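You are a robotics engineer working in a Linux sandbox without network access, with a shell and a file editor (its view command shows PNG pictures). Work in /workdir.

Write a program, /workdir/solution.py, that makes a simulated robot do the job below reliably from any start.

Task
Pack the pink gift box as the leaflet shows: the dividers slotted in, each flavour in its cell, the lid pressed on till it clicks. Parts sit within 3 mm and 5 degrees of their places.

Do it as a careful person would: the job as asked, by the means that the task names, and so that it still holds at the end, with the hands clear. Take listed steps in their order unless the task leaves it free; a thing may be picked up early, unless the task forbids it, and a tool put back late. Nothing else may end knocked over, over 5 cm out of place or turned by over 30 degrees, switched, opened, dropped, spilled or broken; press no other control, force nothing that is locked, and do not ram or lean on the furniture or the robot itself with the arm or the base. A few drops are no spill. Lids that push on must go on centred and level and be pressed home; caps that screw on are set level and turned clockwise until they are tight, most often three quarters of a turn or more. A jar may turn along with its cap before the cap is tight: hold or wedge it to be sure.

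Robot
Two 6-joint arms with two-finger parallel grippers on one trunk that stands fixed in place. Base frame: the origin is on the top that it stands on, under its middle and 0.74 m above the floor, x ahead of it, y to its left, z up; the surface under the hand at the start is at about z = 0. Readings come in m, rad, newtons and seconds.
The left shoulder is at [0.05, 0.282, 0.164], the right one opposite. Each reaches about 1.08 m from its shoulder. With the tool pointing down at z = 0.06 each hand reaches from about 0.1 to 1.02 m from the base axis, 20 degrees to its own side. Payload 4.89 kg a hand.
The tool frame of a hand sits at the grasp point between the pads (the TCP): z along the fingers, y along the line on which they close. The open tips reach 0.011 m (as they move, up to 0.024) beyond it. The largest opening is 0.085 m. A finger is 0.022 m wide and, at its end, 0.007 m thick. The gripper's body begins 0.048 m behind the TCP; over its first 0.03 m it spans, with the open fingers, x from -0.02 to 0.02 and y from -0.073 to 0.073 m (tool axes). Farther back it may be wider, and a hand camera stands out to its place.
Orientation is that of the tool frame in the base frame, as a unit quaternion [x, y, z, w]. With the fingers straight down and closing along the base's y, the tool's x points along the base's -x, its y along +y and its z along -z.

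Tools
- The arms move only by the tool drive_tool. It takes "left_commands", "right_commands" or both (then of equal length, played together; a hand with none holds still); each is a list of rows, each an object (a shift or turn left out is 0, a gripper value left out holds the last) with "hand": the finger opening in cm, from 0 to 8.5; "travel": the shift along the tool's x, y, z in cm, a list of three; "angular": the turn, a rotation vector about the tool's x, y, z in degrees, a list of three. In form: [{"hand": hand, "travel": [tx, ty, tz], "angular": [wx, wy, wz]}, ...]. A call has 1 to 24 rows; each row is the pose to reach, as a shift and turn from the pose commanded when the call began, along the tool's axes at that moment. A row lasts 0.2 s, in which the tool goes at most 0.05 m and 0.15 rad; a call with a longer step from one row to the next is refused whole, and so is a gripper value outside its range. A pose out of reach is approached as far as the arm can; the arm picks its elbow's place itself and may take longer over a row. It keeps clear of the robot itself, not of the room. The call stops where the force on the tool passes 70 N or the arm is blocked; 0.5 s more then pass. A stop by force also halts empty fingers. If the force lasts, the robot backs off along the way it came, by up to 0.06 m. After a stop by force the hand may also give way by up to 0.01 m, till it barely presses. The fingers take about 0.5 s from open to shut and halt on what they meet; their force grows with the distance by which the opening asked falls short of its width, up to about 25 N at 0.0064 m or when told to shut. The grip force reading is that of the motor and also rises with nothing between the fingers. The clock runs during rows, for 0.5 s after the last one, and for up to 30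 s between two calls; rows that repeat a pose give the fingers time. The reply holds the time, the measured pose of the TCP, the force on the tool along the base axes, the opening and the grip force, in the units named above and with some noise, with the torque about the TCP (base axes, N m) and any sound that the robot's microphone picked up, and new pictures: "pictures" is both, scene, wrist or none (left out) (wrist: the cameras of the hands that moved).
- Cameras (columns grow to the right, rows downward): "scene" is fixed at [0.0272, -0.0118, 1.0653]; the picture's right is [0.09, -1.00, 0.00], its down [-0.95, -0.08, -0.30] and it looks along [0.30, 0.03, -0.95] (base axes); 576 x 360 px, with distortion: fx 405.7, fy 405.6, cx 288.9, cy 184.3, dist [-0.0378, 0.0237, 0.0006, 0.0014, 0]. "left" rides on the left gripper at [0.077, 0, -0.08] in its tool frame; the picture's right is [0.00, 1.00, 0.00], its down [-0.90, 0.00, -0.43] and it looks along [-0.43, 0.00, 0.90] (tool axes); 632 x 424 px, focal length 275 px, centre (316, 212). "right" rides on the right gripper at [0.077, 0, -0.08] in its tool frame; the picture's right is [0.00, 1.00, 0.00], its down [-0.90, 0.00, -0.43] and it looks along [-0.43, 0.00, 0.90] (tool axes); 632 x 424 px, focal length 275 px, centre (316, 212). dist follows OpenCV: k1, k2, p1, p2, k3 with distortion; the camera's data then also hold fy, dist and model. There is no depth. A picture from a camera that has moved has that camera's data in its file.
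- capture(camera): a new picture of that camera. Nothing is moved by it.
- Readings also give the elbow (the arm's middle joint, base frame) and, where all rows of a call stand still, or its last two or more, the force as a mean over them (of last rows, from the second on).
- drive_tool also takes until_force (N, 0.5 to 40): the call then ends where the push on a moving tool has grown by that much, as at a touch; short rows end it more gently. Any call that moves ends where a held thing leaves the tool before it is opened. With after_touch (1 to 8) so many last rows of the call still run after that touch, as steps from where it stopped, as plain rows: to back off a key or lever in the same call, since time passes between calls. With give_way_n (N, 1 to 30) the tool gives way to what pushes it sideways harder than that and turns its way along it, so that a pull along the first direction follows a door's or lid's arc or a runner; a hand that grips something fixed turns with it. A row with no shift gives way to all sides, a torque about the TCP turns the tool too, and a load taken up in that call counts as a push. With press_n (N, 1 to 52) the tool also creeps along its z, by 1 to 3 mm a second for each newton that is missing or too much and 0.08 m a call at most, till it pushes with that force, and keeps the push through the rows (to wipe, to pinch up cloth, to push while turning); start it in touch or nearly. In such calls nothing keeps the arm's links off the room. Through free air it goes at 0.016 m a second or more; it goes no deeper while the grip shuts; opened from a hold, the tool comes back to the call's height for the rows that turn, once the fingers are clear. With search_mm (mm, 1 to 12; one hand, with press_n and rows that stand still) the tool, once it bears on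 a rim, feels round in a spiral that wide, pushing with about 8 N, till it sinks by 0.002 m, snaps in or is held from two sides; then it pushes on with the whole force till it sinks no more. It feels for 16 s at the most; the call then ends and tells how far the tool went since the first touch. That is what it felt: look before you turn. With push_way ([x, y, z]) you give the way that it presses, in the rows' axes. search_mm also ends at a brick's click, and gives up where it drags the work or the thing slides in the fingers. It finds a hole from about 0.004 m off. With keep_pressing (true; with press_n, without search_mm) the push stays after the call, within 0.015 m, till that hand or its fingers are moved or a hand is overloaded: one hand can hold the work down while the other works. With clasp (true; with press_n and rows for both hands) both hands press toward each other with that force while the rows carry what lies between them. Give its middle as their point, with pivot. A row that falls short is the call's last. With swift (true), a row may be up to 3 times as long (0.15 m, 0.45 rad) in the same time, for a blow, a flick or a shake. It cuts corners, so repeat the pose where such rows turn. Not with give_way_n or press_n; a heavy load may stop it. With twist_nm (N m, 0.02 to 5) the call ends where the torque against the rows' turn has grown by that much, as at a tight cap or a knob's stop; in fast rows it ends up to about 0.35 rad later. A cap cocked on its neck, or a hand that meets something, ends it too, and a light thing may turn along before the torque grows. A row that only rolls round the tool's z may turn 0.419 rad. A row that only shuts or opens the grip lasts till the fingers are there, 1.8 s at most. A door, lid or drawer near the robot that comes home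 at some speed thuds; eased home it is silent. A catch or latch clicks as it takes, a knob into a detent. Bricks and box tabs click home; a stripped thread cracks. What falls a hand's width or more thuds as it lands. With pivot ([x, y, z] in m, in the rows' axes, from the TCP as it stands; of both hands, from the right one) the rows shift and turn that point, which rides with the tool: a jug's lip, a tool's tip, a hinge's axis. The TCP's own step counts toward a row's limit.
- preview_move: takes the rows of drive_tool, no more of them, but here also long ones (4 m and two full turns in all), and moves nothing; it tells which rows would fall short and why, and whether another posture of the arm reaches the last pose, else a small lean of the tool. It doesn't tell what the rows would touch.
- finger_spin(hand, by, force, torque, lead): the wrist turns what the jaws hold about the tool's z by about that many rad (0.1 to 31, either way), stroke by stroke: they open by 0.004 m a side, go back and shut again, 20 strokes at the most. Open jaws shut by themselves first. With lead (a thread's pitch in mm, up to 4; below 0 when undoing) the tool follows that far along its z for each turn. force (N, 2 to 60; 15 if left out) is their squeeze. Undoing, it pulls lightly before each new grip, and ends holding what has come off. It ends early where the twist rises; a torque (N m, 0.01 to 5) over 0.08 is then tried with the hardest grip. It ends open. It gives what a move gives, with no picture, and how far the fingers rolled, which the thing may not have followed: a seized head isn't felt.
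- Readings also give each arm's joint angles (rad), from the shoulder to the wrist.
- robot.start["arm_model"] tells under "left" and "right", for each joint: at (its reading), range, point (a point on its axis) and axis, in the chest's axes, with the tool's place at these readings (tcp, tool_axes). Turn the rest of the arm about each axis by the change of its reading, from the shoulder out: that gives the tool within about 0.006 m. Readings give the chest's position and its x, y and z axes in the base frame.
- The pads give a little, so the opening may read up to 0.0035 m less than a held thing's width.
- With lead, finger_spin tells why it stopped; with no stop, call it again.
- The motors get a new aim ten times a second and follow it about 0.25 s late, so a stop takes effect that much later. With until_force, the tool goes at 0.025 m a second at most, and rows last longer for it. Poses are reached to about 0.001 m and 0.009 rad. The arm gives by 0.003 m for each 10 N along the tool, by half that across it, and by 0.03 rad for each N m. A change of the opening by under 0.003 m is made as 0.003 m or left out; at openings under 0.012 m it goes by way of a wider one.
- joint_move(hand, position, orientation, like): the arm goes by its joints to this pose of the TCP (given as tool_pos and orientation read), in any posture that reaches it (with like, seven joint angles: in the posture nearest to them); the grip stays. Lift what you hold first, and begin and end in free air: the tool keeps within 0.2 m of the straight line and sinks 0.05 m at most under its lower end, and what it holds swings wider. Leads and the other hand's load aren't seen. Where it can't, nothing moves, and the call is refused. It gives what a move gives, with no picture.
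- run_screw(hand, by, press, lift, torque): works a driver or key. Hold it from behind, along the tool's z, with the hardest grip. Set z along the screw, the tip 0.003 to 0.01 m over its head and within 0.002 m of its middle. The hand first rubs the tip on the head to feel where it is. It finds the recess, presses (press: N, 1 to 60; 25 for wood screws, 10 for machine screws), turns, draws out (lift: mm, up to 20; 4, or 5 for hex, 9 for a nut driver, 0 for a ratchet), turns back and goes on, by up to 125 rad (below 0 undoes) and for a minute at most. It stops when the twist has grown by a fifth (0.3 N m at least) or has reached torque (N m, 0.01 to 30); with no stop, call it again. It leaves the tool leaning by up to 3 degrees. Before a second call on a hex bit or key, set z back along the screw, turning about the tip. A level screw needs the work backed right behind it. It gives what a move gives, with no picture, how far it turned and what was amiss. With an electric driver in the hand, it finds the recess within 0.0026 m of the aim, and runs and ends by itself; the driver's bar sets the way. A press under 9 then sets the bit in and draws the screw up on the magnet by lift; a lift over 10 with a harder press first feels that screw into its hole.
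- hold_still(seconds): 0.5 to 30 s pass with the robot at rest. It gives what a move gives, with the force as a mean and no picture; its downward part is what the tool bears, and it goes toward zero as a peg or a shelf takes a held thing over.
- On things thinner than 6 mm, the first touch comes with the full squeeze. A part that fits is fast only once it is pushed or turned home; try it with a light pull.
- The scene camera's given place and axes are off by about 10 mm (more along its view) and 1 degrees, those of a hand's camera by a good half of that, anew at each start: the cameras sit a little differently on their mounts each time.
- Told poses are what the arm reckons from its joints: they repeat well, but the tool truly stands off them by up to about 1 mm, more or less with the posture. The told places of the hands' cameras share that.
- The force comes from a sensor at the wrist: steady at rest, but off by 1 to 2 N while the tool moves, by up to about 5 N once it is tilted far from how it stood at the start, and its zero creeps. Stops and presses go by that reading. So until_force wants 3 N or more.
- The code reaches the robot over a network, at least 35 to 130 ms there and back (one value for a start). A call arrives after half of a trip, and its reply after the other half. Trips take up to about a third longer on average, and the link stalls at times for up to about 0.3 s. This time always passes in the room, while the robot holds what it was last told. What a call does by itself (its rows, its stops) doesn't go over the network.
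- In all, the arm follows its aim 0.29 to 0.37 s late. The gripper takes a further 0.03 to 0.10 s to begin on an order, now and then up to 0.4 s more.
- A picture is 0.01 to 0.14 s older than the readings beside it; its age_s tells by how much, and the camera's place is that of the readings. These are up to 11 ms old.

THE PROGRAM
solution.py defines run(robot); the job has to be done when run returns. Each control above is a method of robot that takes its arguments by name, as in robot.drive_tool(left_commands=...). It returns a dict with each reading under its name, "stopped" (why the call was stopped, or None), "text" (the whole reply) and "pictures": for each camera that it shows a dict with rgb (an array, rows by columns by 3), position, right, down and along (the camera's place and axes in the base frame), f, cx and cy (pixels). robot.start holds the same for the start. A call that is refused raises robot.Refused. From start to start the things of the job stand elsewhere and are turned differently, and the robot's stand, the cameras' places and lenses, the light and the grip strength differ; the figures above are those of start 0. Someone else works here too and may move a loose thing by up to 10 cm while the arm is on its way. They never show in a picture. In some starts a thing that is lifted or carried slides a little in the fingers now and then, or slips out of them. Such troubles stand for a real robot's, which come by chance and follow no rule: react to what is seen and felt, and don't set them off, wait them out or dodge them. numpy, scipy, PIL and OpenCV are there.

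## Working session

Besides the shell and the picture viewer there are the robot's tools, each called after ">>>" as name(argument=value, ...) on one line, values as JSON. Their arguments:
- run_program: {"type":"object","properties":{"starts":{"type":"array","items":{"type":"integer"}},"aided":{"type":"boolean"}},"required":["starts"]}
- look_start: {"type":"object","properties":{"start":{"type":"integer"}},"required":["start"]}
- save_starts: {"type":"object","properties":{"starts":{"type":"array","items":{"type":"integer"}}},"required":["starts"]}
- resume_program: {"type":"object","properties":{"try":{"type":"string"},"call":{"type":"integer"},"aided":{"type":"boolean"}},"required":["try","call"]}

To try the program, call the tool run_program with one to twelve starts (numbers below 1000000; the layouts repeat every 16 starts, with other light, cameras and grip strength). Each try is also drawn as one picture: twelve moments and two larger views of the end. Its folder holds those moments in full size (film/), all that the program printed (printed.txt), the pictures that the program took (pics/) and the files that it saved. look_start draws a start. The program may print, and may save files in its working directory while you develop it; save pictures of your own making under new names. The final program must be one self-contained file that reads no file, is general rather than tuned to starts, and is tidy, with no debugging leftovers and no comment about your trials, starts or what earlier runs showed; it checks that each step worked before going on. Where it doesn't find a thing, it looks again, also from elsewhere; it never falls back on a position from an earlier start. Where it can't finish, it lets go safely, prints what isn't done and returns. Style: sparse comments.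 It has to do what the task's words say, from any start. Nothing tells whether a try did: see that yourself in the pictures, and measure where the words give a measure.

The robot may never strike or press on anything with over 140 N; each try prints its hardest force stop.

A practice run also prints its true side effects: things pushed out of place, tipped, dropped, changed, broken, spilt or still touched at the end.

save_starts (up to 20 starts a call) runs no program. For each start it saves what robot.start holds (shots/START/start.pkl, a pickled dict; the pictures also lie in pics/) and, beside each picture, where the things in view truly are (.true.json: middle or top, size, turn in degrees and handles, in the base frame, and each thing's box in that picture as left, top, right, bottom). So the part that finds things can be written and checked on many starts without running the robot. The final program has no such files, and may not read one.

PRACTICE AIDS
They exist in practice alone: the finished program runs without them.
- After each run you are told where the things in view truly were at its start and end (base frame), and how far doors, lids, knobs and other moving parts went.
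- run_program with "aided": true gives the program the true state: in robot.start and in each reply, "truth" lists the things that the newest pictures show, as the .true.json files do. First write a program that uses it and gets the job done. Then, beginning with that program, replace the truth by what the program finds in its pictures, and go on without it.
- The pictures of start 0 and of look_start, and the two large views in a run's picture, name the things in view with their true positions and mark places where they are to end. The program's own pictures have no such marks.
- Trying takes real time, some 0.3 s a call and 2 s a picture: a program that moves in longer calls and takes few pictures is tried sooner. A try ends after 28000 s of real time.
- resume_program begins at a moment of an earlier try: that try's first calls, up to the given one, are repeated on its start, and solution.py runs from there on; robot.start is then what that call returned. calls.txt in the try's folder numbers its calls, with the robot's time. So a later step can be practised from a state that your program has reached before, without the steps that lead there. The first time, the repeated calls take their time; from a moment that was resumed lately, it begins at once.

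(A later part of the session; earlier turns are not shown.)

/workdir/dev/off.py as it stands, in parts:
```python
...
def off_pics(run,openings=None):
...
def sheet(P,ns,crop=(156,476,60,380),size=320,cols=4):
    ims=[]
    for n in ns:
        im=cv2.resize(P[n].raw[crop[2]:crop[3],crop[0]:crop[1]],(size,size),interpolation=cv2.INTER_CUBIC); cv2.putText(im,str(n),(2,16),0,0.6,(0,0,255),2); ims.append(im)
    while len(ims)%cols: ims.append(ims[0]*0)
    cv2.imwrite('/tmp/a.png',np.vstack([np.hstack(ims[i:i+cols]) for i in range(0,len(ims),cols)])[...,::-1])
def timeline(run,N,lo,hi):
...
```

>>> run_program(starts=[76,88,89,90,91,92,93,94,95,96,97,98], aided=false)

```text
start 76: the program ran to its end; ended at 881 s after 588 calls; force stops 0; side effects: none; picture: runs/033_start76/film.png
truly, at the start (base frame, m): pink gift box middle [0.316, 0.074, 0.023], turned 90.0 degrees; short teal divider middle [0.11, 0.039, 0.02], turned 175.0 degrees; long white divider middle [0.076, -0.167, 0.02], turned -37.0 degrees; long white divider middle [0.218, 0.08, 0.02], turned -81.0 degrees; pandan filled cracker middle [0.216, 0.338, 0.039], turned -75.0 degrees; vanilla filled cracker middle [0.272, 0.353, 0.039], turned -75.0 degrees; chocolate filled cracker middle [0.16, 0.323, 0.039], turned -75.0 degrees; pandan filled cracker middle [0.241, 0.245, 0.039], turned -75.0 degrees; vanilla filled cracker middle [0.297, 0.26, 0.039], turned -75.0 degrees; chocolate filled cracker middle [0.185, 0.23, 0.039], turned -75.0 degrees; clear gift box lid middle [0.491, -0.295, 0.032], turned 162.0 degrees; gift box leaflet middle [0.539, 0.061, 0.133], turned -90.0 degrees; cracker rack middle [0.228, 0.291, 0.012], turned -75.0 degrees
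truly, at the end (base frame, m): pink gift box middle [0.315, 0.077, 0.023], turned 90.0 degrees; short teal divider middle [0.315, 0.076, 0.024], turned -179.0 degrees; long white divider middle [0.296, 0.076, 0.024], turned -89.0 degrees; long white divider middle [0.334, 0.077, 0.024], turned 90.0 degrees; pandan filled cracker middle [0.315, 0.038, 0.035], turned -90.0 degrees; vanilla filled cracker middle [0.278, 0.038, 0.035], turned -90.0 degrees; chocolate filled cracker middle [0.314, 0.115, 0.035], turned -89.0 degrees; pandan filled cracker middle [0.278, 0.115, 0.035], turned -90.0 degrees; vanilla filled cracker middle [0.351, 0.115, 0.035], turned -89.0 degrees; chocolate filled cracker middle [0.352, 0.038, 0.035], turned -89.0 degrees; clear gift box lid middle [0.315, 0.077, 0.066], turned 91.0 degrees; snack box tuck flap middle [0.329, -0.69, 0.248], turned to 0.0 degrees (shut 90.0, open 0.0); snack box lid middle [0.329, -0.69, 0.143], turned to 0.0 degrees (shut 90.0, open 0.0); snack box left lid wing middle [0.329, -0.565, 0.146], turned to 0.0 degrees (shut 90.0, open 0.0); snack box right lid wing middle [0.329, -0.815, 0.146], turned to 0.0 degrees (shut 90.0, open 0.0); snack box back wall middle [0.329, -0.69, 0.036], turned to 90.0 degrees (shut 90.0, open 0.0)
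truly, parts that move: snack box lid turns from 90 (shut) to 0 (open) degrees: 0 at the start, 0 to 0 on the way, 0 at the end; snack box left lid wing turns from 90 (shut) to 0 (open) degrees: 0 at the start, 0 to 0 on the way, 0 at the end; snack box back wall turns from 90 (shut) to 0 (open) degrees: 90 at the start, 90 to 90 on the way, 90 at the end; snack box left wall top turns from 90 (shut) to 0 (open) degrees: 90 at the start, 90 to 90 on the way, 90 at the end; snack box left inner wall turns from 90 (shut) to 0 (open) degrees: 90 at the start, 90 to 90 on the way, 90 at the end; snack box tuck flap turns from 90 (shut) to 0 (open) degrees: 0 at the start, 0 to 0 on the way, 0 at the end; snack box right lid wing turns from 90 (shut) to 0 (open) degrees: 0 at the start, 0 to 0 on the way, 0 at the end
white: it does not sit in its place
white: it cannot be set in with this grip
white: it slipped out of the fingers

start 88: the program ran to its end; ended at 647 s after 450 calls; force stops 0; side effects: none; picture: runs/033_start88/film.png
truly, at the start (base frame, m): pink gift box middle [0.416, 0.01, 0.023], turned -8.0 degrees; short teal divider middle [0.191, 0.035, 0.02], turned -65.0 degrees; long white divider middle [0.28, -0.03, 0.02], turned -78.0 degrees; long white divider middle [0.194, -0.121, 0.025], turned -77.0 degrees; pandan filled cracker middle [0.236, 0.276, 0.039], turned -67.0 degrees; vanilla filled cracker middle [0.29, 0.299, 0.039], turned -67.0 degrees; chocolate filled cracker middle [0.183, 0.254, 0.039], turned -67.0 degrees; pandan filled cracker middle [0.274, 0.188, 0.039], turned -67.0 degrees; vanilla filled cracker middle [0.327, 0.211, 0.039], turned -67.0 degrees; chocolate filled cracker middle [0.22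, 0.165, 0.039], turned -67.0 degrees; clear gift box lid middle [0.43, -0.27, 0.032], turned -83.0 degrees; gift box leaflet middle [0.624, -0.02, 0.133], turned -90.0 degrees
truly, at the end (base frame, m): pink gift box middle [0.414, 0.01, 0.023], turned -10.0 degrees; short teal divider middle [0.414, 0.01, 0.024], turned -100.0 degrees; long white divider middle [0.411, -0.009, 0.024], turned -10.0 degrees; long white divider middle [0.417, 0.028, 0.024], turned -10.0 degrees; pandan filled cracker middle [0.371, -0.02, 0.035], turned -10.0 degrees; vanilla filled cracker middle [0.383, 0.052, 0.035], turned -10.0 degrees; chocolate filled cracker middle [0.377, 0.016, 0.035], turned -10.0 degrees; pandan filled cracker middle [0.452, 0.002, 0.035], turned -10.0 degrees; vanilla filled cracker middle [0.445, -0.034, 0.035], turned -9.0 degrees; chocolate filled cracker middle [0.459, 0.039, 0.035], turned -10.0 degrees; clear gift box lid middle [0.414, 0.01, 0.066], turned -10.0 degrees; snack box tuck flap middle [0.379, -0.74, 0.248], turned to 0.0 degrees (shut 90.0, open 0.0); snack box left lid wing middle [0.379, -0.615, 0.146], turned to 0.0 degrees (shut 90.0, open 0.0); snack box lid middle [0.379, -0.74, 0.143], turned to 0.0 degrees (shut 90.0, open 0.0); snack box right lid wing middle [0.379, -0.865, 0.146], turned to 0.0 degrees (shut 90.0, open 0.0); snack box left wall top middle [0.305, -0.636, 0.071], turned to 90.0 degrees (shut 90.0, open 0.0)
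truly, parts that move: snack box back wall turns from 90 (shut) to 0 (open) degrees: 90 at the start, 90 to 90 on the way, 90 at the end; snack box left outer wall turns from 90 (shut) to 0 (open) degrees: 89.6 at the start, 89.6 to 89.6 on the way, 89.6 at the end; snack box left lid wing turns from 90 (shut) to 0 (open) degrees: 0 at the start, 0 to 0 on the way, 0 at the end; snack box tuck flap turns from 90 (shut) to 0 (open) degrees: 0 at the start, 0 to 0 on the way, 0 at the end; snack box lid turns from 90 (shut) to 0 (open) degrees: 0 at the start, 0 to 0 on the way, 0 at the end; snack box right lid wing turns from 90 (shut) to 0 (open) degrees: 0 at the start, 0 to 0 on the way, 0 at the end; snack box left wall top turns from 90 (shut) to 0 (open) degrees: 90 at the start, 90 to 90 on the way, 90 at the end

start 89: the program ran to its end; ended at 758 s after 474 calls; force stops 0; side effects: none; picture: runs/033_start89/film.png
truly, at the start (base frame, m): pink gift box middle [0.244, -0.001, 0.023], turned 54.0 degrees; short teal divider middle [0.129, -0.25, 0.02], turned 144.0 degrees; long white divider middle [0.302, -0.145, 0.02], turned 167.0 degrees; long white divider middle [0.437, -0.127, 0.02], turned -59.0 degrees; pandan filled cracker middle [0.242, 0.271, 0.039], turned -86.0 degrees; vanilla filled cracker middle [0.3, 0.275, 0.039], turned -86.0 degrees; chocolate filled cracker middle [0.184, 0.267, 0.039], turned -86.0 degrees; pandan filled cracker middle [0.249, 0.175, 0.039], turned -86.0 degrees; vanilla filled cracker middle [0.307, 0.179, 0.039], turned -86.0 degrees; chocolate filled cracker middle [0.191, 0.171, 0.039], turned -86.0 degrees; clear gift box lid middle [0.519, -0.323, 0.032], turned -2.0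 degrees; gift box leaflet middle [0.601, 0.011, 0.133], turned -89.0 degrees; cracker rack middle [0.245, 0.223, 0.012], turned -86.0 degrees; divider rack middle [0.275, -0.245, 0.01], turned -90.0 degrees; drink middle [0.395, -0.465, 0.02], turned -90.0 degrees
truly, at the end (base frame, m): pink gift box middle [0.245, 0.0, 0.023], turned 54.0 degrees; short teal divider middle [0.245, 0.0, 0.024], turned 144.0 degrees; long white divider middle [0.26, -0.011, 0.024], turned -126.0 degrees; long white divider middle [0.23, 0.01, 0.024], turned -126.0 degrees; pandan filled cracker middle [0.238, 0.051, 0.035], turned -126.0 degrees; vanilla filled cracker middle [0.193, -0.009, 0.035], turned -126.0 degrees; chocolate filled cracker middle [0.268, 0.031, 0.035], turned -126.0 degrees; pandan filled cracker middle [0.224, -0.031, 0.035], turned -126.0 degrees; vanilla filled cracker middle [0.298, 0.008, 0.035], turned -126.0 degrees; chocolate filled cracker middle [0.252, -0.053, 0.035], turned -126.0 degrees; clear gift box lid middle [0.245, 0.0, 0.066], turned 54.0 degrees; snack box tuck flap middle [0.379, -0.74, 0.248], turned to 0.0 degrees (shut 90.0, open 0.0); snack box left lid wing middle [0.379, -0.615, 0.146], turned to 0.0 degrees (shut 90.0, open 0.0); snack box lid middle [0.379, -0.74, 0.143], turned to 0.0 degrees (shut 90.0, open 0.0); snack box right lid wing middle [0.379, -0.865, 0.146], turned to 0.0 degrees (shut 90.0, open 0.0); snack box left wall top middle [0.305, -0.636, 0.071], turned to 90.0 degrees (shut 90.0, open 0.0)
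truly, parts that move: snack box left lid wing turns from 90 (shut) to 0 (open) degrees: 0 at the start, 0 to 0 on the way, 0 at the end; snack box lid turns from 90 (shut) to 0 (open) degrees: 0 at the start, 0 to 0 on the way, 0 at the end; snack box left wall top turns from 90 (shut) to 0 (open) degrees: 90 at the start, 90 to 90 on the way, 90 at the end; snack box back wall turns from 90 (shut) to 0 (open) degrees: 90 at the start, 90 to 90 on the way, 90 at the end; snack box left outer wall turns from 90 (shut) to 0 (open) degrees: 89.6 at the start, 89.6 to 89.6 on the way, 89.6 at the end; snack box tuck flap turns from 90 (shut) to 0 (open) degrees: 0 at the start, 0 to 0 on the way, 0 at the end; snack box right lid wing turns from 90 (shut) to 0 (open) degrees: 0 at the start, 0 to 0 on the way, 0 at the end

start 90: the program ran to its end; ended at 654 s after 453 calls; force stops 0; side effects: none; picture: runs/033_start90/film.png
truly, at the start (base frame, m): pink gift box middle [0.119, 0.159, 0.023], turned 109.0 degrees; short teal divider middle [0.107, -0.051, 0.02], turned -142.0 degrees; long white divider middle [0.303, 0.15, 0.02], turned 157.0 degrees; long white divider middle [0.434, 0.147, 0.02], turned -117.0 degrees; pandan filled cracker middle [0.411, 0.424, 0.039], turned -96.0 degrees; vanilla filled cracker middle [0.469, 0.418, 0.039], turned -96.0 degrees; chocolate filled cracker middle [0.354, 0.431, 0.039], turned -96.0 degrees; pandan filled cracker middle [0.401, 0.329, 0.039], turned -96.0 degrees; vanilla filled cracker middle [0.458, 0.323, 0.039], turned -96.0 degrees; chocolate filled cracker middle [0.343, 0.335, 0.039], turned -96.0 degrees; clear gift box lid middle [0.426, -0.045, 0.032], turned 93.0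 degrees; gift box leaflet middle [0.614, 0.174, 0.133], turned -90.0 degrees; cracker rack middle [0.406, 0.377, 0.012], turned -96.0 degrees; divider rack middle [0.275, -0.045, 0.01], turned -90.0 degrees; drink middle [0.395, -0.265, 0.02], turned -90.0 degrees
truly, at the end (base frame, m): pink gift box middle [0.12, 0.16, 0.023], turned 109.0 degrees; short teal divider middle [0.12, 0.16, 0.024], turned -161.0 degrees; long white divider middle [0.137, 0.166, 0.024], turned 109.0 degrees; long white divider middle [0.102, 0.153, 0.024], turned -71.0 degrees; pandan filled cracker middle [0.072, 0.183, 0.035], turned -71.0 degrees; vanilla filled cracker middle [0.142, 0.209, 0.035], turned -71.0 degrees; chocolate filled cracker middle [0.108, 0.196, 0.035], turned -71.0 degrees; pandan filled cracker middle [0.131, 0.123, 0.035], turned -71.0 degrees; vanilla filled cracker middle [0.098, 0.11, 0.035], turned -71.0 degrees; chocolate filled cracker middle [0.168, 0.135, 0.035], turned -71.0 degrees; clear gift box lid middle [0.12, 0.16, 0.066], turned 109.0 degrees; snack box tuck flap middle [0.379, -0.54, 0.248], turned to 0.0 degrees (shut 90.0, open 0.0); snack box right lid wing middle [0.379, -0.665, 0.146], turned to 0.0 degrees (shut 90.0, open 0.0); snack box lid middle [0.379, -0.54, 0.143], turned to 0.0 degrees (shut 90.0, open 0.0); snack box right wall top middle [0.305, -0.644, 0.071], turned to 90.0 degrees (shut 90.0, open 0.0); snack box right outer wall middle [0.305, -0.646, 0.036], turned to 89.6 degrees (shut 90.0, open 0.0)
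truly, parts that move: snack box lid turns from 90 (shut) to 0 (open) degrees: 0 at the start, 0 to 0 on the way, 0 at the end; snack box back wall turns from 90 (shut) to 0 (open) degrees: 90 at the start, 90 to 90 on the way, 90 at the end; snack box left wall top turns from 90 (shut) to 0 (open) degrees: 90 at the start, 90 to 90 on the way, 90 at the end; snack box left lid wing turns from 90 (shut) to 0 (open) degrees: 0 at the start, 0 to 0 on the way, 0 at the end; snack box left outer wall turns from 90 (shut) to 0 (open) degrees: 89.6 at the start, 89.6 to 89.6 on the way, 89.6 at the end; snack box tuck flap turns from 90 (shut) to 0 (open) degrees: 0 at the start, 0 to 0 on the way, 0 at the end; snack box right lid wing turns from 90 (shut) to 0 (open) degrees: 0 at the start, 0 to 0 on the way, 0 at the end; snack box right wall top turns from 90 (shut) to 0 (open) degrees: 90 at the start, 90 to 90 on the way, 90 at the end
vanilla: it slipped out of the fingers

start 91: the program ran to its end; ended at 616 s after 431 calls; force stops 0; side effects: none; picture: runs/033_start91/film.png
truly, at the start (base frame, m): pink gift box middle [0.369, 0.019, 0.023], turned 173.0 degrees; short teal divider middle [0.193, -0.057, 0.02], turned 83.0 degrees; long white divider middle [0.425, -0.124, 0.02], turned 157.0 degrees; long white divider middle [0.094, -0.145, 0.02], turned -100.0 degrees; pandan filled cracker middle [0.299, 0.281, 0.039], turned -69.0 degrees; vanilla filled cracker middle [0.353, 0.301, 0.039], turned -69.0 degrees; chocolate filled cracker middle [0.245, 0.26, 0.039], turned -69.0 degrees; pandan filled cracker middle [0.333, 0.191, 0.039], turned -69.0 degrees; vanilla filled cracker middle [0.387, 0.211, 0.039],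 turned -69.0 degrees; chocolate filled cracker middle [0.279, 0.17, 0.039], turned -69.0 degrees; clear gift box lid middle [0.512, -0.34, 0.032], turned -11.0 degrees; gift box leaflet middle [0.62, -0.033, 0.133], turned -89.0 degrees; cracker rack middle [0.316, 0.236, 0.012], turned -69.0 degrees; divider rack middle [0.275, -0.245, 0.01], turned -90.0 degrees
truly, at the end (base frame, m): pink gift box middle [0.369, 0.019, 0.023], turned 173.0 degrees; short teal divider middle [0.369, 0.019, 0.024], turned 83.0 degrees; long white divider middle [0.367, 0.0, 0.024], turned 173.0 degrees; long white divider middle [0.371, 0.037, 0.024], turned 173.0 degrees; pandan filled cracker middle [0.407, 0.013, 0.035], turned -7.0 degrees; vanilla filled cracker middle [0.334, 0.059, 0.035], turned -6.0 degrees; chocolate filled cracker middle [0.33, 0.023, 0.035], turned -7.0 degrees; pandan filled cracker middle [0.326, -0.014, 0.035], turned -7.0 degrees; vanilla filled cracker middle [0.402, -0.023, 0.035], turned -6.0 degrees; chocolate filled cracker middle [0.411, 0.051, 0.035], turned -7.0 degrees; clear gift box lid middle [0.369, 0.019, 0.066], turned -7.0 degrees; snack box tuck flap middle [0.379, -0.74, 0.248], turned to 0.0 degrees (shut 90.0, open 0.0); snack box left lid wing middle [0.379, -0.615, 0.146], turned to 0.0 degrees (shut 90.0, open 0.0); snack box lid middle [0.379, -0.74, 0.143], turned to 0.0 degrees (shut 90.0, open 0.0); snack box right lid wing middle [0.379, -0.865, 0.146], turned to 0.0 degrees (shut 90.0, open 0.0); snack box left wall top middle [0.305, -0.636, 0.071], turned to 90.0 degrees (shut 90.0, open 0.0)
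truly, parts that move: snack box right inner wall turns from 90 (shut) to 0 (open) degrees: 90 at the start, 90 to 90 on the way, 90 at the end; snack box left lid wing turns from 90 (shut) to 0 (open) degrees: 0 at the start, 0 to 0 on the way, 0 at the end; snack box tuck flap turns from 90 (shut) to 0 (open) degrees: 0 at the start, 0 to 0 on the way, 0 at the end; snack box lid turns from 90 (shut) to 0 (open) degrees: 0 at the start, 0 to 0 on the way, 0 at the end; snack box right lid wing turns from 90 (shut) to 0 (open) degrees: 0 at the start, 0 to 0 on the way, 0 at the end; snack box left wall top turns from 90 (shut) to 0 (open) degrees: 90 at the start, 90 to 90 on the way, 90 at the end

start 92: the program ran to its end; ended at 5616 s after 3473 calls; force stops 0; side effects: none; picture: runs/033_start92/film.png
truly, at the start (base frame, m): pink gift box middle [0.316, 0.074, 0.023], turned 90.0 degrees; short teal divider middle [0.11, 0.039, 0.02], turned 175.0 degrees; long white divider middle [0.076, -0.167, 0.02], turned -37.0 degrees; long white divider middle [0.218, 0.08, 0.02], turned -81.0 degrees; pandan filled cracker middle [0.216, 0.338, 0.039], turned -75.0 degrees; vanilla filled cracker middle [0.272, 0.353, 0.039], turned -75.0 degrees; pandan filled cracker middle [0.241, 0.245, 0.039], turned -75.0 degrees; vanilla filled cracker middle [0.297, 0.26, 0.039], turned -75.0 degrees; chocolate filled cracker middle [0.185, 0.23, 0.039], turned -75.0 degrees; clear gift box lid middle [0.491, -0.295, 0.032], turned 162.0 degrees; gift box leaflet middle [0.539, 0.061, 0.133], turned -90.0 degrees; cracker rack middle [0.228, 0.291, 0.012], turned -75.0 degrees
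truly, at the end (base frame, m): pink gift box middle [0.315, 0.073, 0.023], turned 90.0 degrees; short teal divider middle [0.315, 0.073, 0.024], turned -180.0 degrees; long white divider middle [0.296, 0.073, 0.024], turned -90.0 degrees; long white divider middle [0.334, 0.073, 0.024], turned -90.0 degrees; pandan filled cracker middle [0.315, 0.035, 0.035], turned -90.0 degrees; vanilla filled cracker middle [0.352, 0.111, 0.035], turned -90.0 degrees; chocolate filled cracker middle [0.16, 0.323, 0.039], turned -75.0 degrees; pandan filled cracker middle [0.279, 0.112, 0.035], turned -90.0 degrees; vanilla filled cracker middle [0.278, 0.034, 0.035], turned -90.0 degrees; chocolate filled cracker middle [0.352, 0.035, 0.035], turned -90.0 degrees; clear gift box lid middle [0.491, -0.295, 0.032], turned 162.0 degrees; snack box tuck flap middle [0.329, -0.69, 0.248], turned to 0.0 degrees (shut 90.0, open 0.0); snack box lid middle [0.329, -0.69, 0.143], turned to 0.0 degrees (shut 90.0, open 0.0); snack box left lid wing middle [0.329, -0.565, 0.146], turned to 0.0 degrees (shut 90.0, open 0.0); snack box right lid wing middle [0.329, -0.815, 0.146], turned to 0.0 degrees (shut 90.0, open 0.0); snack box back wall middle [0.329, -0.69, 0.036], turned to 90.0 degrees (shut 90.0, open 0.0)
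truly, parts that move: snack box tuck flap turns from 90 (shut) to 0 (open) degrees: 0 at the start, 0 to 0 on the way, 0 at the end; snack box lid turns from 90 (shut) to 0 (open) degrees: 0 at the start, 0 to 0 on the way, 0 at the end; snack box right lid wing turns from 90 (shut) to 0 (open) degrees: 0 at the start, 0 to 0 on the way, 0 at the end; snack box back wall turns from 90 (shut) to 0 (open) degrees: 90 at the start, 90 to 90 on the way, 90 at the end; snack box right wall top turns from 90 (shut) to 0 (open) degrees: 90 at the start, 90 to 90 on the way, 90 at the end; snack box left outer wall turns from 90 (shut) to 0 (open) degrees: 89.6 at the start, 89.6 to 89.6 on the way, 89.6 at the end; snack box left lid wing turns from 90 (shut) to 0 (open) degrees: 0 at the start, 0 to 0 on the way, 0 at the end; snack box right inner wall turns from 90 (shut) to 0 (open) degrees: 90 at the start, 90 to 90 on the way, 90 at the end
chocolate: it could not be picked up
chocolate: it could not be picked up
chocolate: it could not be picked up
chocolate: it could not be picked up
chocolate: it could not be picked up
chocolate: it could not be picked up
chocolate: it could not be picked up
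chocolate: it could not be picked up
chocolate: it could not be picked up
chocolate: it could not be picked up
chocolate: it could not be picked up
chocolate: it could not be picked up
Stopped, as the chocolate part could not be packed. Not packed: chocolate, lid.

start 93: the program ran to its end; ended at 658 s after 454 calls; force stops 0; side effects: none; picture: runs/033_start93/film.png
truly, at the start (base frame, m): pink gift box middle [0.136, -0.061, 0.023], turned -95.0 degrees; short teal divider middle [0.157, -0.269, 0.025], turned 25.0 degrees; long white divider middle [0.369, -0.135, 0.02], turned 156.0 degrees; long white divider middle [0.386, -0.021, 0.02], turned -130.0 degrees; pandan filled cracker middle [0.268, 0.208, 0.039], turned -97.0 degrees; vanilla filled cracker middle [0.326, 0.201, 0.039], turned -97.0 degrees; chocolate filled cracker middle [0.211, 0.215, 0.039], turned -97.0 degrees; pandan filled cracker middle [0.257, 0.113, 0.039], turned -97.0 degrees; vanilla filled cracker middle [0.314, 0.106, 0.039], turned -97.0 degrees; chocolate filled cracker middle [0.199, 0.12, 0.039], turned -97.0 degrees; clear gift box lid middle [0.425, -0.277, 0.032], turned -98.0 degrees; gift box leaflet middle [0.615, -0.103, 0.133], turned -89.0 degrees; cracker rack middle [0.262, 0.161, 0.012], turned -97.0 degrees; divider rack middle [0.251, -0.292, 0.01], turned -75.0 degrees
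truly, at the end (base frame, m): pink gift box middle [0.137, -0.062, 0.023], turned -94.0 degrees; short teal divider middle [0.136, -0.063, 0.024], turned -5.0 degrees; long white divider middle [0.118, -0.061, 0.024], turned 86.0 degrees; long white divider middle [0.155, -0.064, 0.024], turned -94.0 degrees; pandan filled cracker middle [0.134, -0.1, 0.035], turned -94.0 degrees; vanilla filled cracker middle [0.176, -0.027, 0.035], turned -95.0 degrees; chocolate filled cracker middle [0.139, -0.024, 0.035], turned -95.0 degrees; pandan filled cracker middle [0.102, -0.022, 0.035], turned -94.0 degrees; vanilla filled cracker middle [0.096, -0.097, 0.035], turned -95.0 degrees; chocolate filled cracker middle [0.17, -0.103, 0.035], turned -95.0 degrees; clear gift box lid middle [0.137, -0.062, 0.066], turned -94.0 degrees; snack box tuck flap middle [0.379, -0.79, 0.248], turned to 0.0 degrees (shut 90.0, open 0.0); snack box left lid wing middle [0.379, -0.665, 0.146], turned to 0.0 degrees (shut 90.0, open 0.0); snack box lid middle [0.379, -0.79, 0.143], turned to 0.0 degrees (shut 90.0, open 0.0); snack box left wall top middle [0.305, -0.686, 0.071], turned to 90.0 degrees (shut 90.0, open 0.0); snack box left outer wall middle [0.305, -0.684, 0.036], turned to 89.6 degrees (shut 90.0, open 0.0)
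truly, parts that move: snack box left lid wing turns from 90 (shut) to 0 (open) degrees: 0 at the start, 0 to 0 on the way, 0 at the end; snack box tuck flap turns from 90 (shut) to 0 (open) degrees: 0 at the start, 0 to 0 on the way, 0 at the end; snack box lid turns from 90 (shut) to 0 (open) degrees: 0 at the start, 0 to 0 on the way, 0 at the end; snack box left wall top turns from 90 (shut) to 0 (open) degrees: 90 at the start, 90 to 90 on the way, 90 at the end; snack box left outer wall turns from 90 (shut) to 0 (open) degrees: 89.6 at the start, 89.6 to 89.6 on the way, 89.6 at the end

start 94: the program ran to its end; ended at 773 s after 520 calls; force stops 0; side effects: none; picture: runs/033_start94/film.png
truly, at the start (base frame, m): pink gift box middle [0.341, -0.042, 0.023], turned -163.0 degrees; long white divider middle [0.129, -0.143, 0.02], turned 75.0 degrees; long white divider middle [0.285, -0.195, 0.027], turned -31.0 degrees; pandan filled cracker middle [0.285, 0.29, 0.039], turned -82.0 degrees; vanilla filled cracker middle [0.342, 0.298, 0.039], turned -82.0 degrees; chocolate filled cracker middle [0.227, 0.282, 0.039], turned -82.0 degrees; pandan filled cracker middle [0.298, 0.195, 0.039], turned -82.0 degrees; vanilla filled cracker middle [0.355, 0.202, 0.039], turned -82.0 degrees; chocolate filled cracker middle [0.24, 0.187, 0.039], turned -82.0 degrees; clear gift box lid middle [0.445, -0.253, 0.032], turned -95.0 degrees; gift box leaflet middle [0.624, -0.02, 0.133], turned -90.0 degrees; cracker rack middle [0.291, 0.242, 0.012], turned -82.0 degrees
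truly, at the end (base frame, m): pink gift box middle [0.341, -0.039, 0.023], turned -162.0 degrees; short teal divider middle [0.341, -0.039, 0.024], turned 108.0 degrees; long white divider middle [0.347, -0.056, 0.024], turned 18.0 degrees; long white divider middle [0.336, -0.022, 0.024], turned -161.0 degrees; pandan filled cracker middle [0.305, -0.052, 0.035], turned -162.0 degrees; chocolate filled cracker middle [0.377, -0.028, 0.035], turned -162.0 degrees; clear gift box lid middle [0.341, -0.039, 0.066], turned -162.0 degrees; snack box tuck flap middle [0.379, -0.74, 0.248], turned to 0.0 degrees (shut 90.0, open 0.0); snack box left lid wing middle [0.379, -0.615, 0.146], turned to 0.0 degrees (shut 90.0, open 0.0); snack box lid middle [0.379, -0.74, 0.143], turned to 0.0 degrees (shut 90.0, open 0.0); snack box right lid wing middle [0.379, -0.864, 0.146], turned to 0.0 degrees (shut 90.0, open 0.0); snack box left wall top middle [0.305, -0.636, 0.071], turned to 90.0 degrees (shut 90.0, open 0.0); snack box back wall middle [0.379, -0.74, 0.036], turned to 90.0 degrees (shut 90.0, open 0.0); snack box left outer wall middle [0.305, -0.634, 0.036], turned to 89.6 degrees (shut 90.0, open 0.0); snack box right wall top middle [0.305, -0.844, 0.071], turned to 90.0 degrees (shut 90.0, open 0.0); snack box right inner wall middle [0.305, -0.841, 0.037], turned to 90.0 degrees (shut 90.0, open 0.0)
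truly, parts that move: snack box left outer wall turns from 90 (shut) to 0 (open) degrees: 89.6 at the start, 89.6 to 89.6 on the way, 89.6 at the end; snack box right inner wall turns from 90 (shut) to 0 (open) degrees: 90 at the start, 90 to 90 on the way, 90 at the end; snack box front wall turns from 90 (shut) to 0 (open) degrees: 90 at the start, 90 to 90 on the way, 90 at the end; snack box left lid wing turns from 90 (shut) to 0 (open) degrees: 0 at the start, 0 to 0 on the way, 0 at the end; snack box tuck flap turns from 90 (shut) to 0 (open) degrees: 0 at the start, 0 to 0 on the way, 0 at the end; snack box lid turns from 90 (shut) to 0 (open) degrees: 0 at the start, 0 to 0 on the way, 0 at the end; snack box right lid wing turns from 90 (shut) to 0 (open) degrees: 0 at the start, 0 to 0 on the way, 0 at the end; snack box left wall top turns from 90 (shut) to 0 (open) degrees: 90 at the start, 90 to 90 on the way, 90 at the end
lid: the fingers did not get it

start 95: the program ran to its end; ended at 976 s after 667 calls; force stops 0; side effects: none; picture: runs/033_start95/film.png
truly, at the start (base frame, m): pink gift box middle [0.281, 0.006, 0.023], turned 83.0 degrees; short teal divider middle [0.141, -0.057, 0.02], turned 4.0 degrees; long white divider middle [0.075, -0.236, 0.02], turned -61.0 degrees; long white divider middle [0.279, -0.211, 0.028], turned -88.0 degrees; pandan filled cracker middle [0.303, 0.278, 0.039], turned -55.0 degrees; vanilla filled cracker middle [0.351, 0.311, 0.039], turned -55.0 degrees; chocolate filled cracker middle [0.255, 0.245, 0.039], turned -55.0 degrees; pandan filled cracker middle [0.358, 0.199, 0.039], turned -55.0 degrees; vanilla filled cracker middle [0.405, 0.232, 0.039], turned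 -55.0 degrees; chocolate filled cracker middle [0.31, 0.166, 0.039], turned -55.0 degrees; clear gift box lid middle [0.393, -0.189, 0.032], turned -93.0 degrees; gift box leaflet middle [0.574, 0.03, 0.133], turned -90.0 degrees; cracker rack middle [0.33, 0.239, 0.012], turned -55.0 degrees; divider rack middle [0.239, -0.212, 0.01], turned -88.0 degrees
truly, at the end (base frame, m): pink gift box middle [0.154, 0.033, 0.023], turned 24.0 degrees; short teal divider middle [0.155, 0.033, 0.024], turned -66.0 degrees; long white divider middle [0.146, 0.05, 0.024], turned -156.0 degrees; long white divider middle [0.162, 0.016, 0.024], turned -156.0 degrees; pandan filled cracker middle [0.118, 0.02, 0.053], turned -156.0 degrees; vanilla filled cracker middle [0.351, 0.311, 0.039], turned -55.0 degrees; chocolate filled cracker middle [0.255, 0.245, 0.039], turned -55.0 degrees; pandan filled cracker middle [0.198, 0.019, 0.056], turned -113.0 degrees; vanilla filled cracker middle [0.405, 0.232, 0.039], turned -55.0 degrees; chocolate filled cracker middle [0.31, 0.166, 0.039], turned -55.0 degrees; clear gift box lid middle [0.393, -0.189, 0.032], turned -93.0 degrees; snack box tuck flap middle [0.329, -0.69, 0.248], turned to 0.0 degrees (shut 90.0, open 0.0); snack box lid middle [0.329, -0.69, 0.143], turned to 0.0 degrees (shut 90.0, open 0.0); snack box left lid wing middle [0.329, -0.565, 0.146], turned to 0.0 degrees (shut 90.0, open 0.0); snack box right lid wing middle [0.329, -0.815, 0.146], turned to 0.0 degrees (shut 90.0, open 0.0); snack box back wall middle [0.329, -0.69, 0.036], turned to 90.0 degrees (shut 90.0, open 0.0)
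truly, parts that move: snack box lid turns from 90 (shut) to 0 (open) degrees: 0 at the start, 0 to 0 on the way, 0 at the end; snack box left lid wing turns from 90 (shut) to 0 (open) degrees: 0 at the start, 0 to 0 on the way, 0 at the end; snack box back wall turns from 90 (shut) to 0 (open) degrees: 90 at the start, 90 to 90 on the way, 90 at the end; snack box left wall top turns from 90 (shut) to 0 (open) degrees: 90 at the start, 90 to 90 on the way, 90 at the end; snack box left outer wall turns from 90 (shut) to 0 (open) degrees: 89.6 at the start, 89.6 to 89.6 on the way, 89.6 at the end; snack box tuck flap turns from 90 (shut) to 0 (open) degrees: 0 at the start, 0 to 0 on the way, 0 at the end; snack box right lid wing turns from 90 (shut) to 0 (open) degrees: 0 at the start, 0 to 0 on the way, 0 at the end
pandan: it slipped out of the fingers
pandan: something is in the way
pandan: something is in the way
pandan: something is in the way
pandan: something is in the way
pandan: something is in the way
pandan: something is in the way
pandan: something is in the way
pandan: something is in the way
pandan: something is in the way
pandan: something is in the way
pandan: it slipped out of the fingers
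Stopped, as the pandan part could not be packed. Not packed: pandan, pandan, vanilla, vanilla, chocolate, chocolate, lid.

start 96: the program ran to its end; ended at 685 s after 469 calls; force stops 0; side effects: none; picture: runs/033_start96/film.png
truly, at the start (base frame, m): pink gift box middle [0.387, 0.015, 0.023], turned -106.0 degrees; short teal divider middle [0.17, -0.327, 0.02], turned 115.0 degrees; long white divider middle [0.275, -0.245, 0.028], turned -90.0 degrees; long white divider middle [0.144, -0.017, 0.02], turned -38.0 degrees; pandan filled cracker middle [0.295, 0.279, 0.039], turned -84.0 degrees; vanilla filled cracker middle [0.352, 0.285, 0.039], turned -84.0 degrees; chocolate filled cracker middle [0.237, 0.274, 0.039], turned -84.0 degrees; pandan filled cracker middle [0.304, 0.184, 0.039], turned -84.0 degrees; vanilla filled cracker middle [0.362, 0.189, 0.039], turned -84.0 degrees; chocolate filled cracker middle [0.246, 0.178, 0.039], turned -84.0 degrees; clear gift box lid middle [0.459, -0.288, 0.032], turned 65.0 degrees; gift box leaflet middle [0.61, 0.053, 0.133], turned -91.0 degrees; divider rack middle [0.275, -0.245, 0.01], turned -90.0 degrees
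truly, at the end (base frame, m): pink gift box middle [0.388, 0.015, 0.023], turned -106.0 degrees; short teal divider middle [0.388, 0.016, 0.024], turned 164.0 degrees; long white divider middle [0.405, 0.01, 0.024], turned -107.0 degrees; long white divider middle [0.37, 0.02, 0.024], turned 74.0 degrees; pandan filled cracker middle [0.362, 0.063, 0.035], turned -106.0 degrees; vanilla filled cracker middle [0.434, 0.041, 0.035], turned -106.0 degrees; chocolate filled cracker middle [0.412, -0.033, 0.035], turned -107.0 degrees; pandan filled cracker middle [0.376, -0.021, 0.035], turned -106.0 degrees; vanilla filled cracker middle [0.341, -0.011, 0.035], turned -106.0 degrees; chocolate filled cracker middle [0.398, 0.052, 0.035], turned -107.0 degrees; clear gift box lid middle [0.388, 0.015, 0.066], turned 74.0 degrees; snack box tuck flap middle [0.379, -0.74, 0.248], turned to 0.0 degrees (shut 90.0, open 0.0); snack box left lid wing middle [0.379, -0.615, 0.146], turned to 0.0 degrees (shut 90.0, open 0.0); snack box lid middle [0.379, -0.74, 0.143], turned to 0.0 degrees (shut 90.0, open 0.0); snack box left wall top middle [0.305, -0.636, 0.071], turned to 90.0 degrees (shut 90.0, open 0.0); snack box back wall middle [0.379, -0.74, 0.036], turned to 90.0 degrees (shut 90.0, open 0.0)
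truly, parts that move: snack box front wall turns from 90 (shut) to 0 (open) degrees: 90 at the start, 90 to 90 on the way, 90 at the end; snack box left lid wing turns from 90 (shut) to 0 (open) degrees: 0 at the start, 0 to 0 on the way, 0 at the end; snack box left wall top turns from 90 (shut) to 0 (open) degrees: 90 at the start, 90 to 90 on the way, 90 at the end; snack box tuck flap turns from 90 (shut) to 0 (open) degrees: 0 at the start, 0 to 0 on the way, 0 at the end; snack box lid turns from 90 (shut) to 0 (open) degrees: 0 at the start, 0 to 0 on the way, 0 at the end; snack box back wall turns from 90 (shut) to 0 (open) degrees: 90 at the start, 90 to 90 on the way, 90 at the end
teal: the fingers did not get it

start 97: the program ran to its end; ended at 737 s after 509 calls; force stops 0; side effects: none; picture: runs/033_start97/film.png
truly, at the start (base frame, m): pink gift box middle [0.358, 0.017, 0.023], turned 128.0 degrees; short teal divider middle [0.149, -0.32, 0.005], turned -1.0 degrees; long white divider middle [0.161, 0.113, 0.02], turned -131.0 degrees; long white divider middle [0.252, -0.196, 0.028], turned -84.0 degrees; pandan filled cracker middle [0.348, 0.293, 0.039], turned -97.0 degrees; vanilla filled cracker middle [0.405, 0.285, 0.039], turned -97.0 degrees; chocolate filled cracker middle [0.29, 0.3, 0.039], turned -97.0 degrees; pandan filled cracker middle [0.336, 0.197, 0.039], turned -97.0 degrees; vanilla filled cracker middle [0.393, 0.19, 0.039], turned -97.0 degrees; chocolate filled cracker middle [0.278, 0.205, 0.039], turned -97.0 degrees; clear gift box lid middle [0.402, -0.205, 0.032], turned -99.0 degrees; gift box leaflet middle [0.617, 0.014, 0.133], turned -89.0 degrees; cracker rack middle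 [0.342, 0.245, 0.012], turned -97.0 degrees; divider rack middle [0.212, -0.2, 0.01], turned -84.0 degrees
truly, at the end (base frame, m): pink gift box middle [0.36, 0.018, 0.023], turned 128.0 degrees; short teal divider middle [0.36, 0.018, 0.024], turned 38.0 degrees; long white divider middle [0.346, 0.006, 0.024], turned 128.0 degrees; long white divider middle [0.375, 0.03, 0.024], turned -52.0 degrees; pandan filled cracker middle [0.383, -0.013, 0.035], turned -51.0 degrees; vanilla filled cracker middle [0.365, 0.071, 0.035], turned -52.0 degrees; chocolate filled cracker middle [0.335, 0.047, 0.035], turned -52.0 degrees; pandan filled cracker middle [0.307, 0.025, 0.035], turned -52.0 degrees; vanilla filled cracker middle [0.355, -0.036, 0.035], turned -52.0 degrees; chocolate filled cracker middle [0.413, 0.01, 0.035], turned -52.0 degrees; clear gift box lid middle [0.36, 0.018, 0.066], turned -52.0 degrees; snack box tuck flap middle [0.379, -0.69, 0.248], turned to 0.0 degrees (shut 90.0, open 0.0); snack box lid middle [0.379, -0.69, 0.143], turned to 0.0 degrees (shut 90.0, open 0.0); snack box left lid wing middle [0.379, -0.565, 0.146], turned to 0.0 degrees (shut 90.0, open 0.0); snack box right lid wing middle [0.379, -0.815, 0.146], turned to 0.0 degrees (shut 90.0, open 0.0); snack box left wall top middle [0.305, -0.586, 0.071], turned to 90.0 degrees (shut 90.0, open 0.0)
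truly, parts that move: snack box tuck flap turns from 90 (shut) to 0 (open) degrees: 0 at the start, 0 to 0 on the way, 0 at the end; snack box lid turns from 90 (shut) to 0 (open) degrees: 0 at the start, 0 to 0 on the way, 0 at the end; snack box left outer wall turns from 90 (shut) to 0 (open) degrees: 89.6 at the start, 89.6 to 89.6 on the way, 89.6 at the end; snack box left lid wing turns from 90 (shut) to 0 (open) degrees: 0 at the start, 0 to 0 on the way, 0 at the end; snack box right lid wing turns from 90 (shut) to 0 (open) degrees: 0 at the start, 0 to 0 on the way, 0 at the end; snack box left wall top turns from 90 (shut) to 0 (open) degrees: 90 at the start, 90 to 90 on the way, 90 at the end

start 98: the program ran to its end; ended at 702 s after 468 calls; force stops 0; side effects: none; picture: runs/033_start98/film.png
truly, at the start (base frame, m): pink gift box middle [0.265, -0.103, 0.023], turned 69.0 degrees; long white divider middle [0.419, -0.198, 0.02], turned -64.0 degrees; long white divider middle [0.297, -0.33, 0.028], turned -95.0 degrees; pandan filled cracker middle [0.392, 0.161, 0.039], turned -98.0 degrees; vanilla filled cracker middle [0.45, 0.153, 0.039], turned -98.0 degrees; pandan filled cracker middle [0.38, 0.065, 0.039], turned -98.0 degrees; vanilla filled cracker middle [0.437, 0.058, 0.039], turned -98.0 degrees; chocolate filled cracker middle [0.322, 0.073, 0.039], turned -98.0 degrees; clear gift box lid middle [0.495, -0.411, 0.032], turned 16.0 degrees; gift box leaflet middle [0.619, -0.098, 0.133], turned -89.0 degrees; cracker rack middle [0.386, 0.113, 0.012], turned -98.0 degrees
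truly, at the end (base frame, m): pink gift box middle [0.265, -0.102, 0.023], turned 69.0 degrees; short teal divider middle [0.265, -0.103, 0.024], turned 159.0 degrees; long white divider middle [0.282, -0.109, 0.024], turned -111.0 degrees; long white divider middle [0.247, -0.096, 0.024], turned -111.0 degrees; pandan filled cracker middle [0.244, -0.053, 0.035], turned -111.0 degrees; vanilla filled cracker middle [0.313, -0.08, 0.035], turned -111.0 degrees; chocolate filled cracker middle [0.278, -0.067, 0.035], turned -111.0 degrees; pandan filled cracker middle [0.251, -0.138, 0.035], turned -111.0 degrees; vanilla filled cracker middle [0.216, -0.124, 0.035], turned -111.0 degrees; chocolate filled cracker middle [0.285, -0.151, 0.035], turned -111.0 degrees; clear gift box lid middle [0.265, -0.102, 0.066], turned 69.0 degrees; snack box tuck flap middle [0.379, -0.84, 0.248], turned to 0.0 degrees (shut 90.0, open 0.0); snack box left lid wing middle [0.379, -0.715, 0.146], turned to 0.0 degrees (shut 90.0, open 0.0); snack box left wall top middle [0.305, -0.736, 0.071], turned to 90.0 degrees (shut 90.0, open 0.0); snack box left outer wall middle [0.305, -0.734, 0.036], turned to 89.6 degrees (shut 90.0, open 0.0); drink middle [0.395, -0.565, 0.02], turned -90.0 degrees
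truly, parts that move: snack box left lid wing turns from 90 (shut) to 0 (open) degrees: 0 at the start, 0 to 0 on the way, 0 at the end; snack box tuck flap turns from 90 (shut) to 0 (open) degrees: 0 at the start, 0 to 0 on the way, 0 at the end; snack box left wall top turns from 90 (shut) to 0 (open) degrees: 90 at the start, 90 to 90 on the way, 90 at the end; snack box left outer wall turns from 90 (shut) to 0 (open) degrees: 89.6 at the start, 89.6 to 89.6 on the way, 89.6 at the end
teal: the fingers did not get it
```

```bash
cd /workdir; cd dev && cat > k70.py <<'EOF'
from off import *
run='033_start92'
arms,P,N=off_pics(run)
print(len(N),N[55:100])
timeline(run,N,N[60],N[110])
sheet(P,N[72:96],crop=(104,528,0,424),size=270,cols=6)
EOF
python k70.py
```

```text
905 [342, 357, 360, 365, 369, 378, 380, 395, 398, 405, 408, 411, 417, 421, 426, 429, 432, 438, 441, 446, 449, 452, 457, 460, 465, 468, 471, 476, 479, 483, 486, 489, 495, 499, 502, 505, 510, 513, 517, 520, 524, 529, 533, 536, 539]
[378/337] 2.7 [380/339] 2.8 2.1 2.3 2.3 2.1 2.4 2.3 2.3 2.4 1.2 1.3 1.3 1.3 [395/353] 1.3 [398/356] 4.5 1.5 3.9 [405/362] 4.5 [408/365] 3.4 [411/368] 11.7 4.9 0.9 [417/374] 1.3 [421/377] 2.1 5.0 3.1 [426/382] 2.8 [429/385] 2.7 [432/388] 9.3 4.0 [438/393] 1.3 [441/396] 2.0 4.9 3.3 [446/401] 2.7 [449/404] 2.7 [452/407] 7.8 2.7 [457/412] 1.3 [460/415] 1.9 3.0 [465/419] 2.7 [468/422] 2.9 [471/425] 7.9 2.7 [476/430] 1.3 [479/433] 1.8 2.9 [483/437] 2.7 [486/440] 2.7 [489/443] 9.1 2.9 [495/448] 1.2 3.1 [499/452] 2.8 [502/455] 2.7 [505/458] 8.3 2.7 [510/463] 1.3 [513/466] 1.9 2.9 [517/470] 2.7 [520/473] 2.7 [524/476] 8.0 3.0 [529/481] 1.2 3.1 [533/485] 2.8 [536/488] 2.7 [539/491] 8.8 2.8 [544/496] 1.3 [547/499] 1.9 3.0 [552/503] 2.7 [555/506] 2.7 [558/509] 8.4 2.7 [563/514] 1.3 [566/517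] 2.0 2.9 [570/521] 2.8 [573/524] 2.8 [576/527] 7.9 2.7 [582/532] 1.3
```

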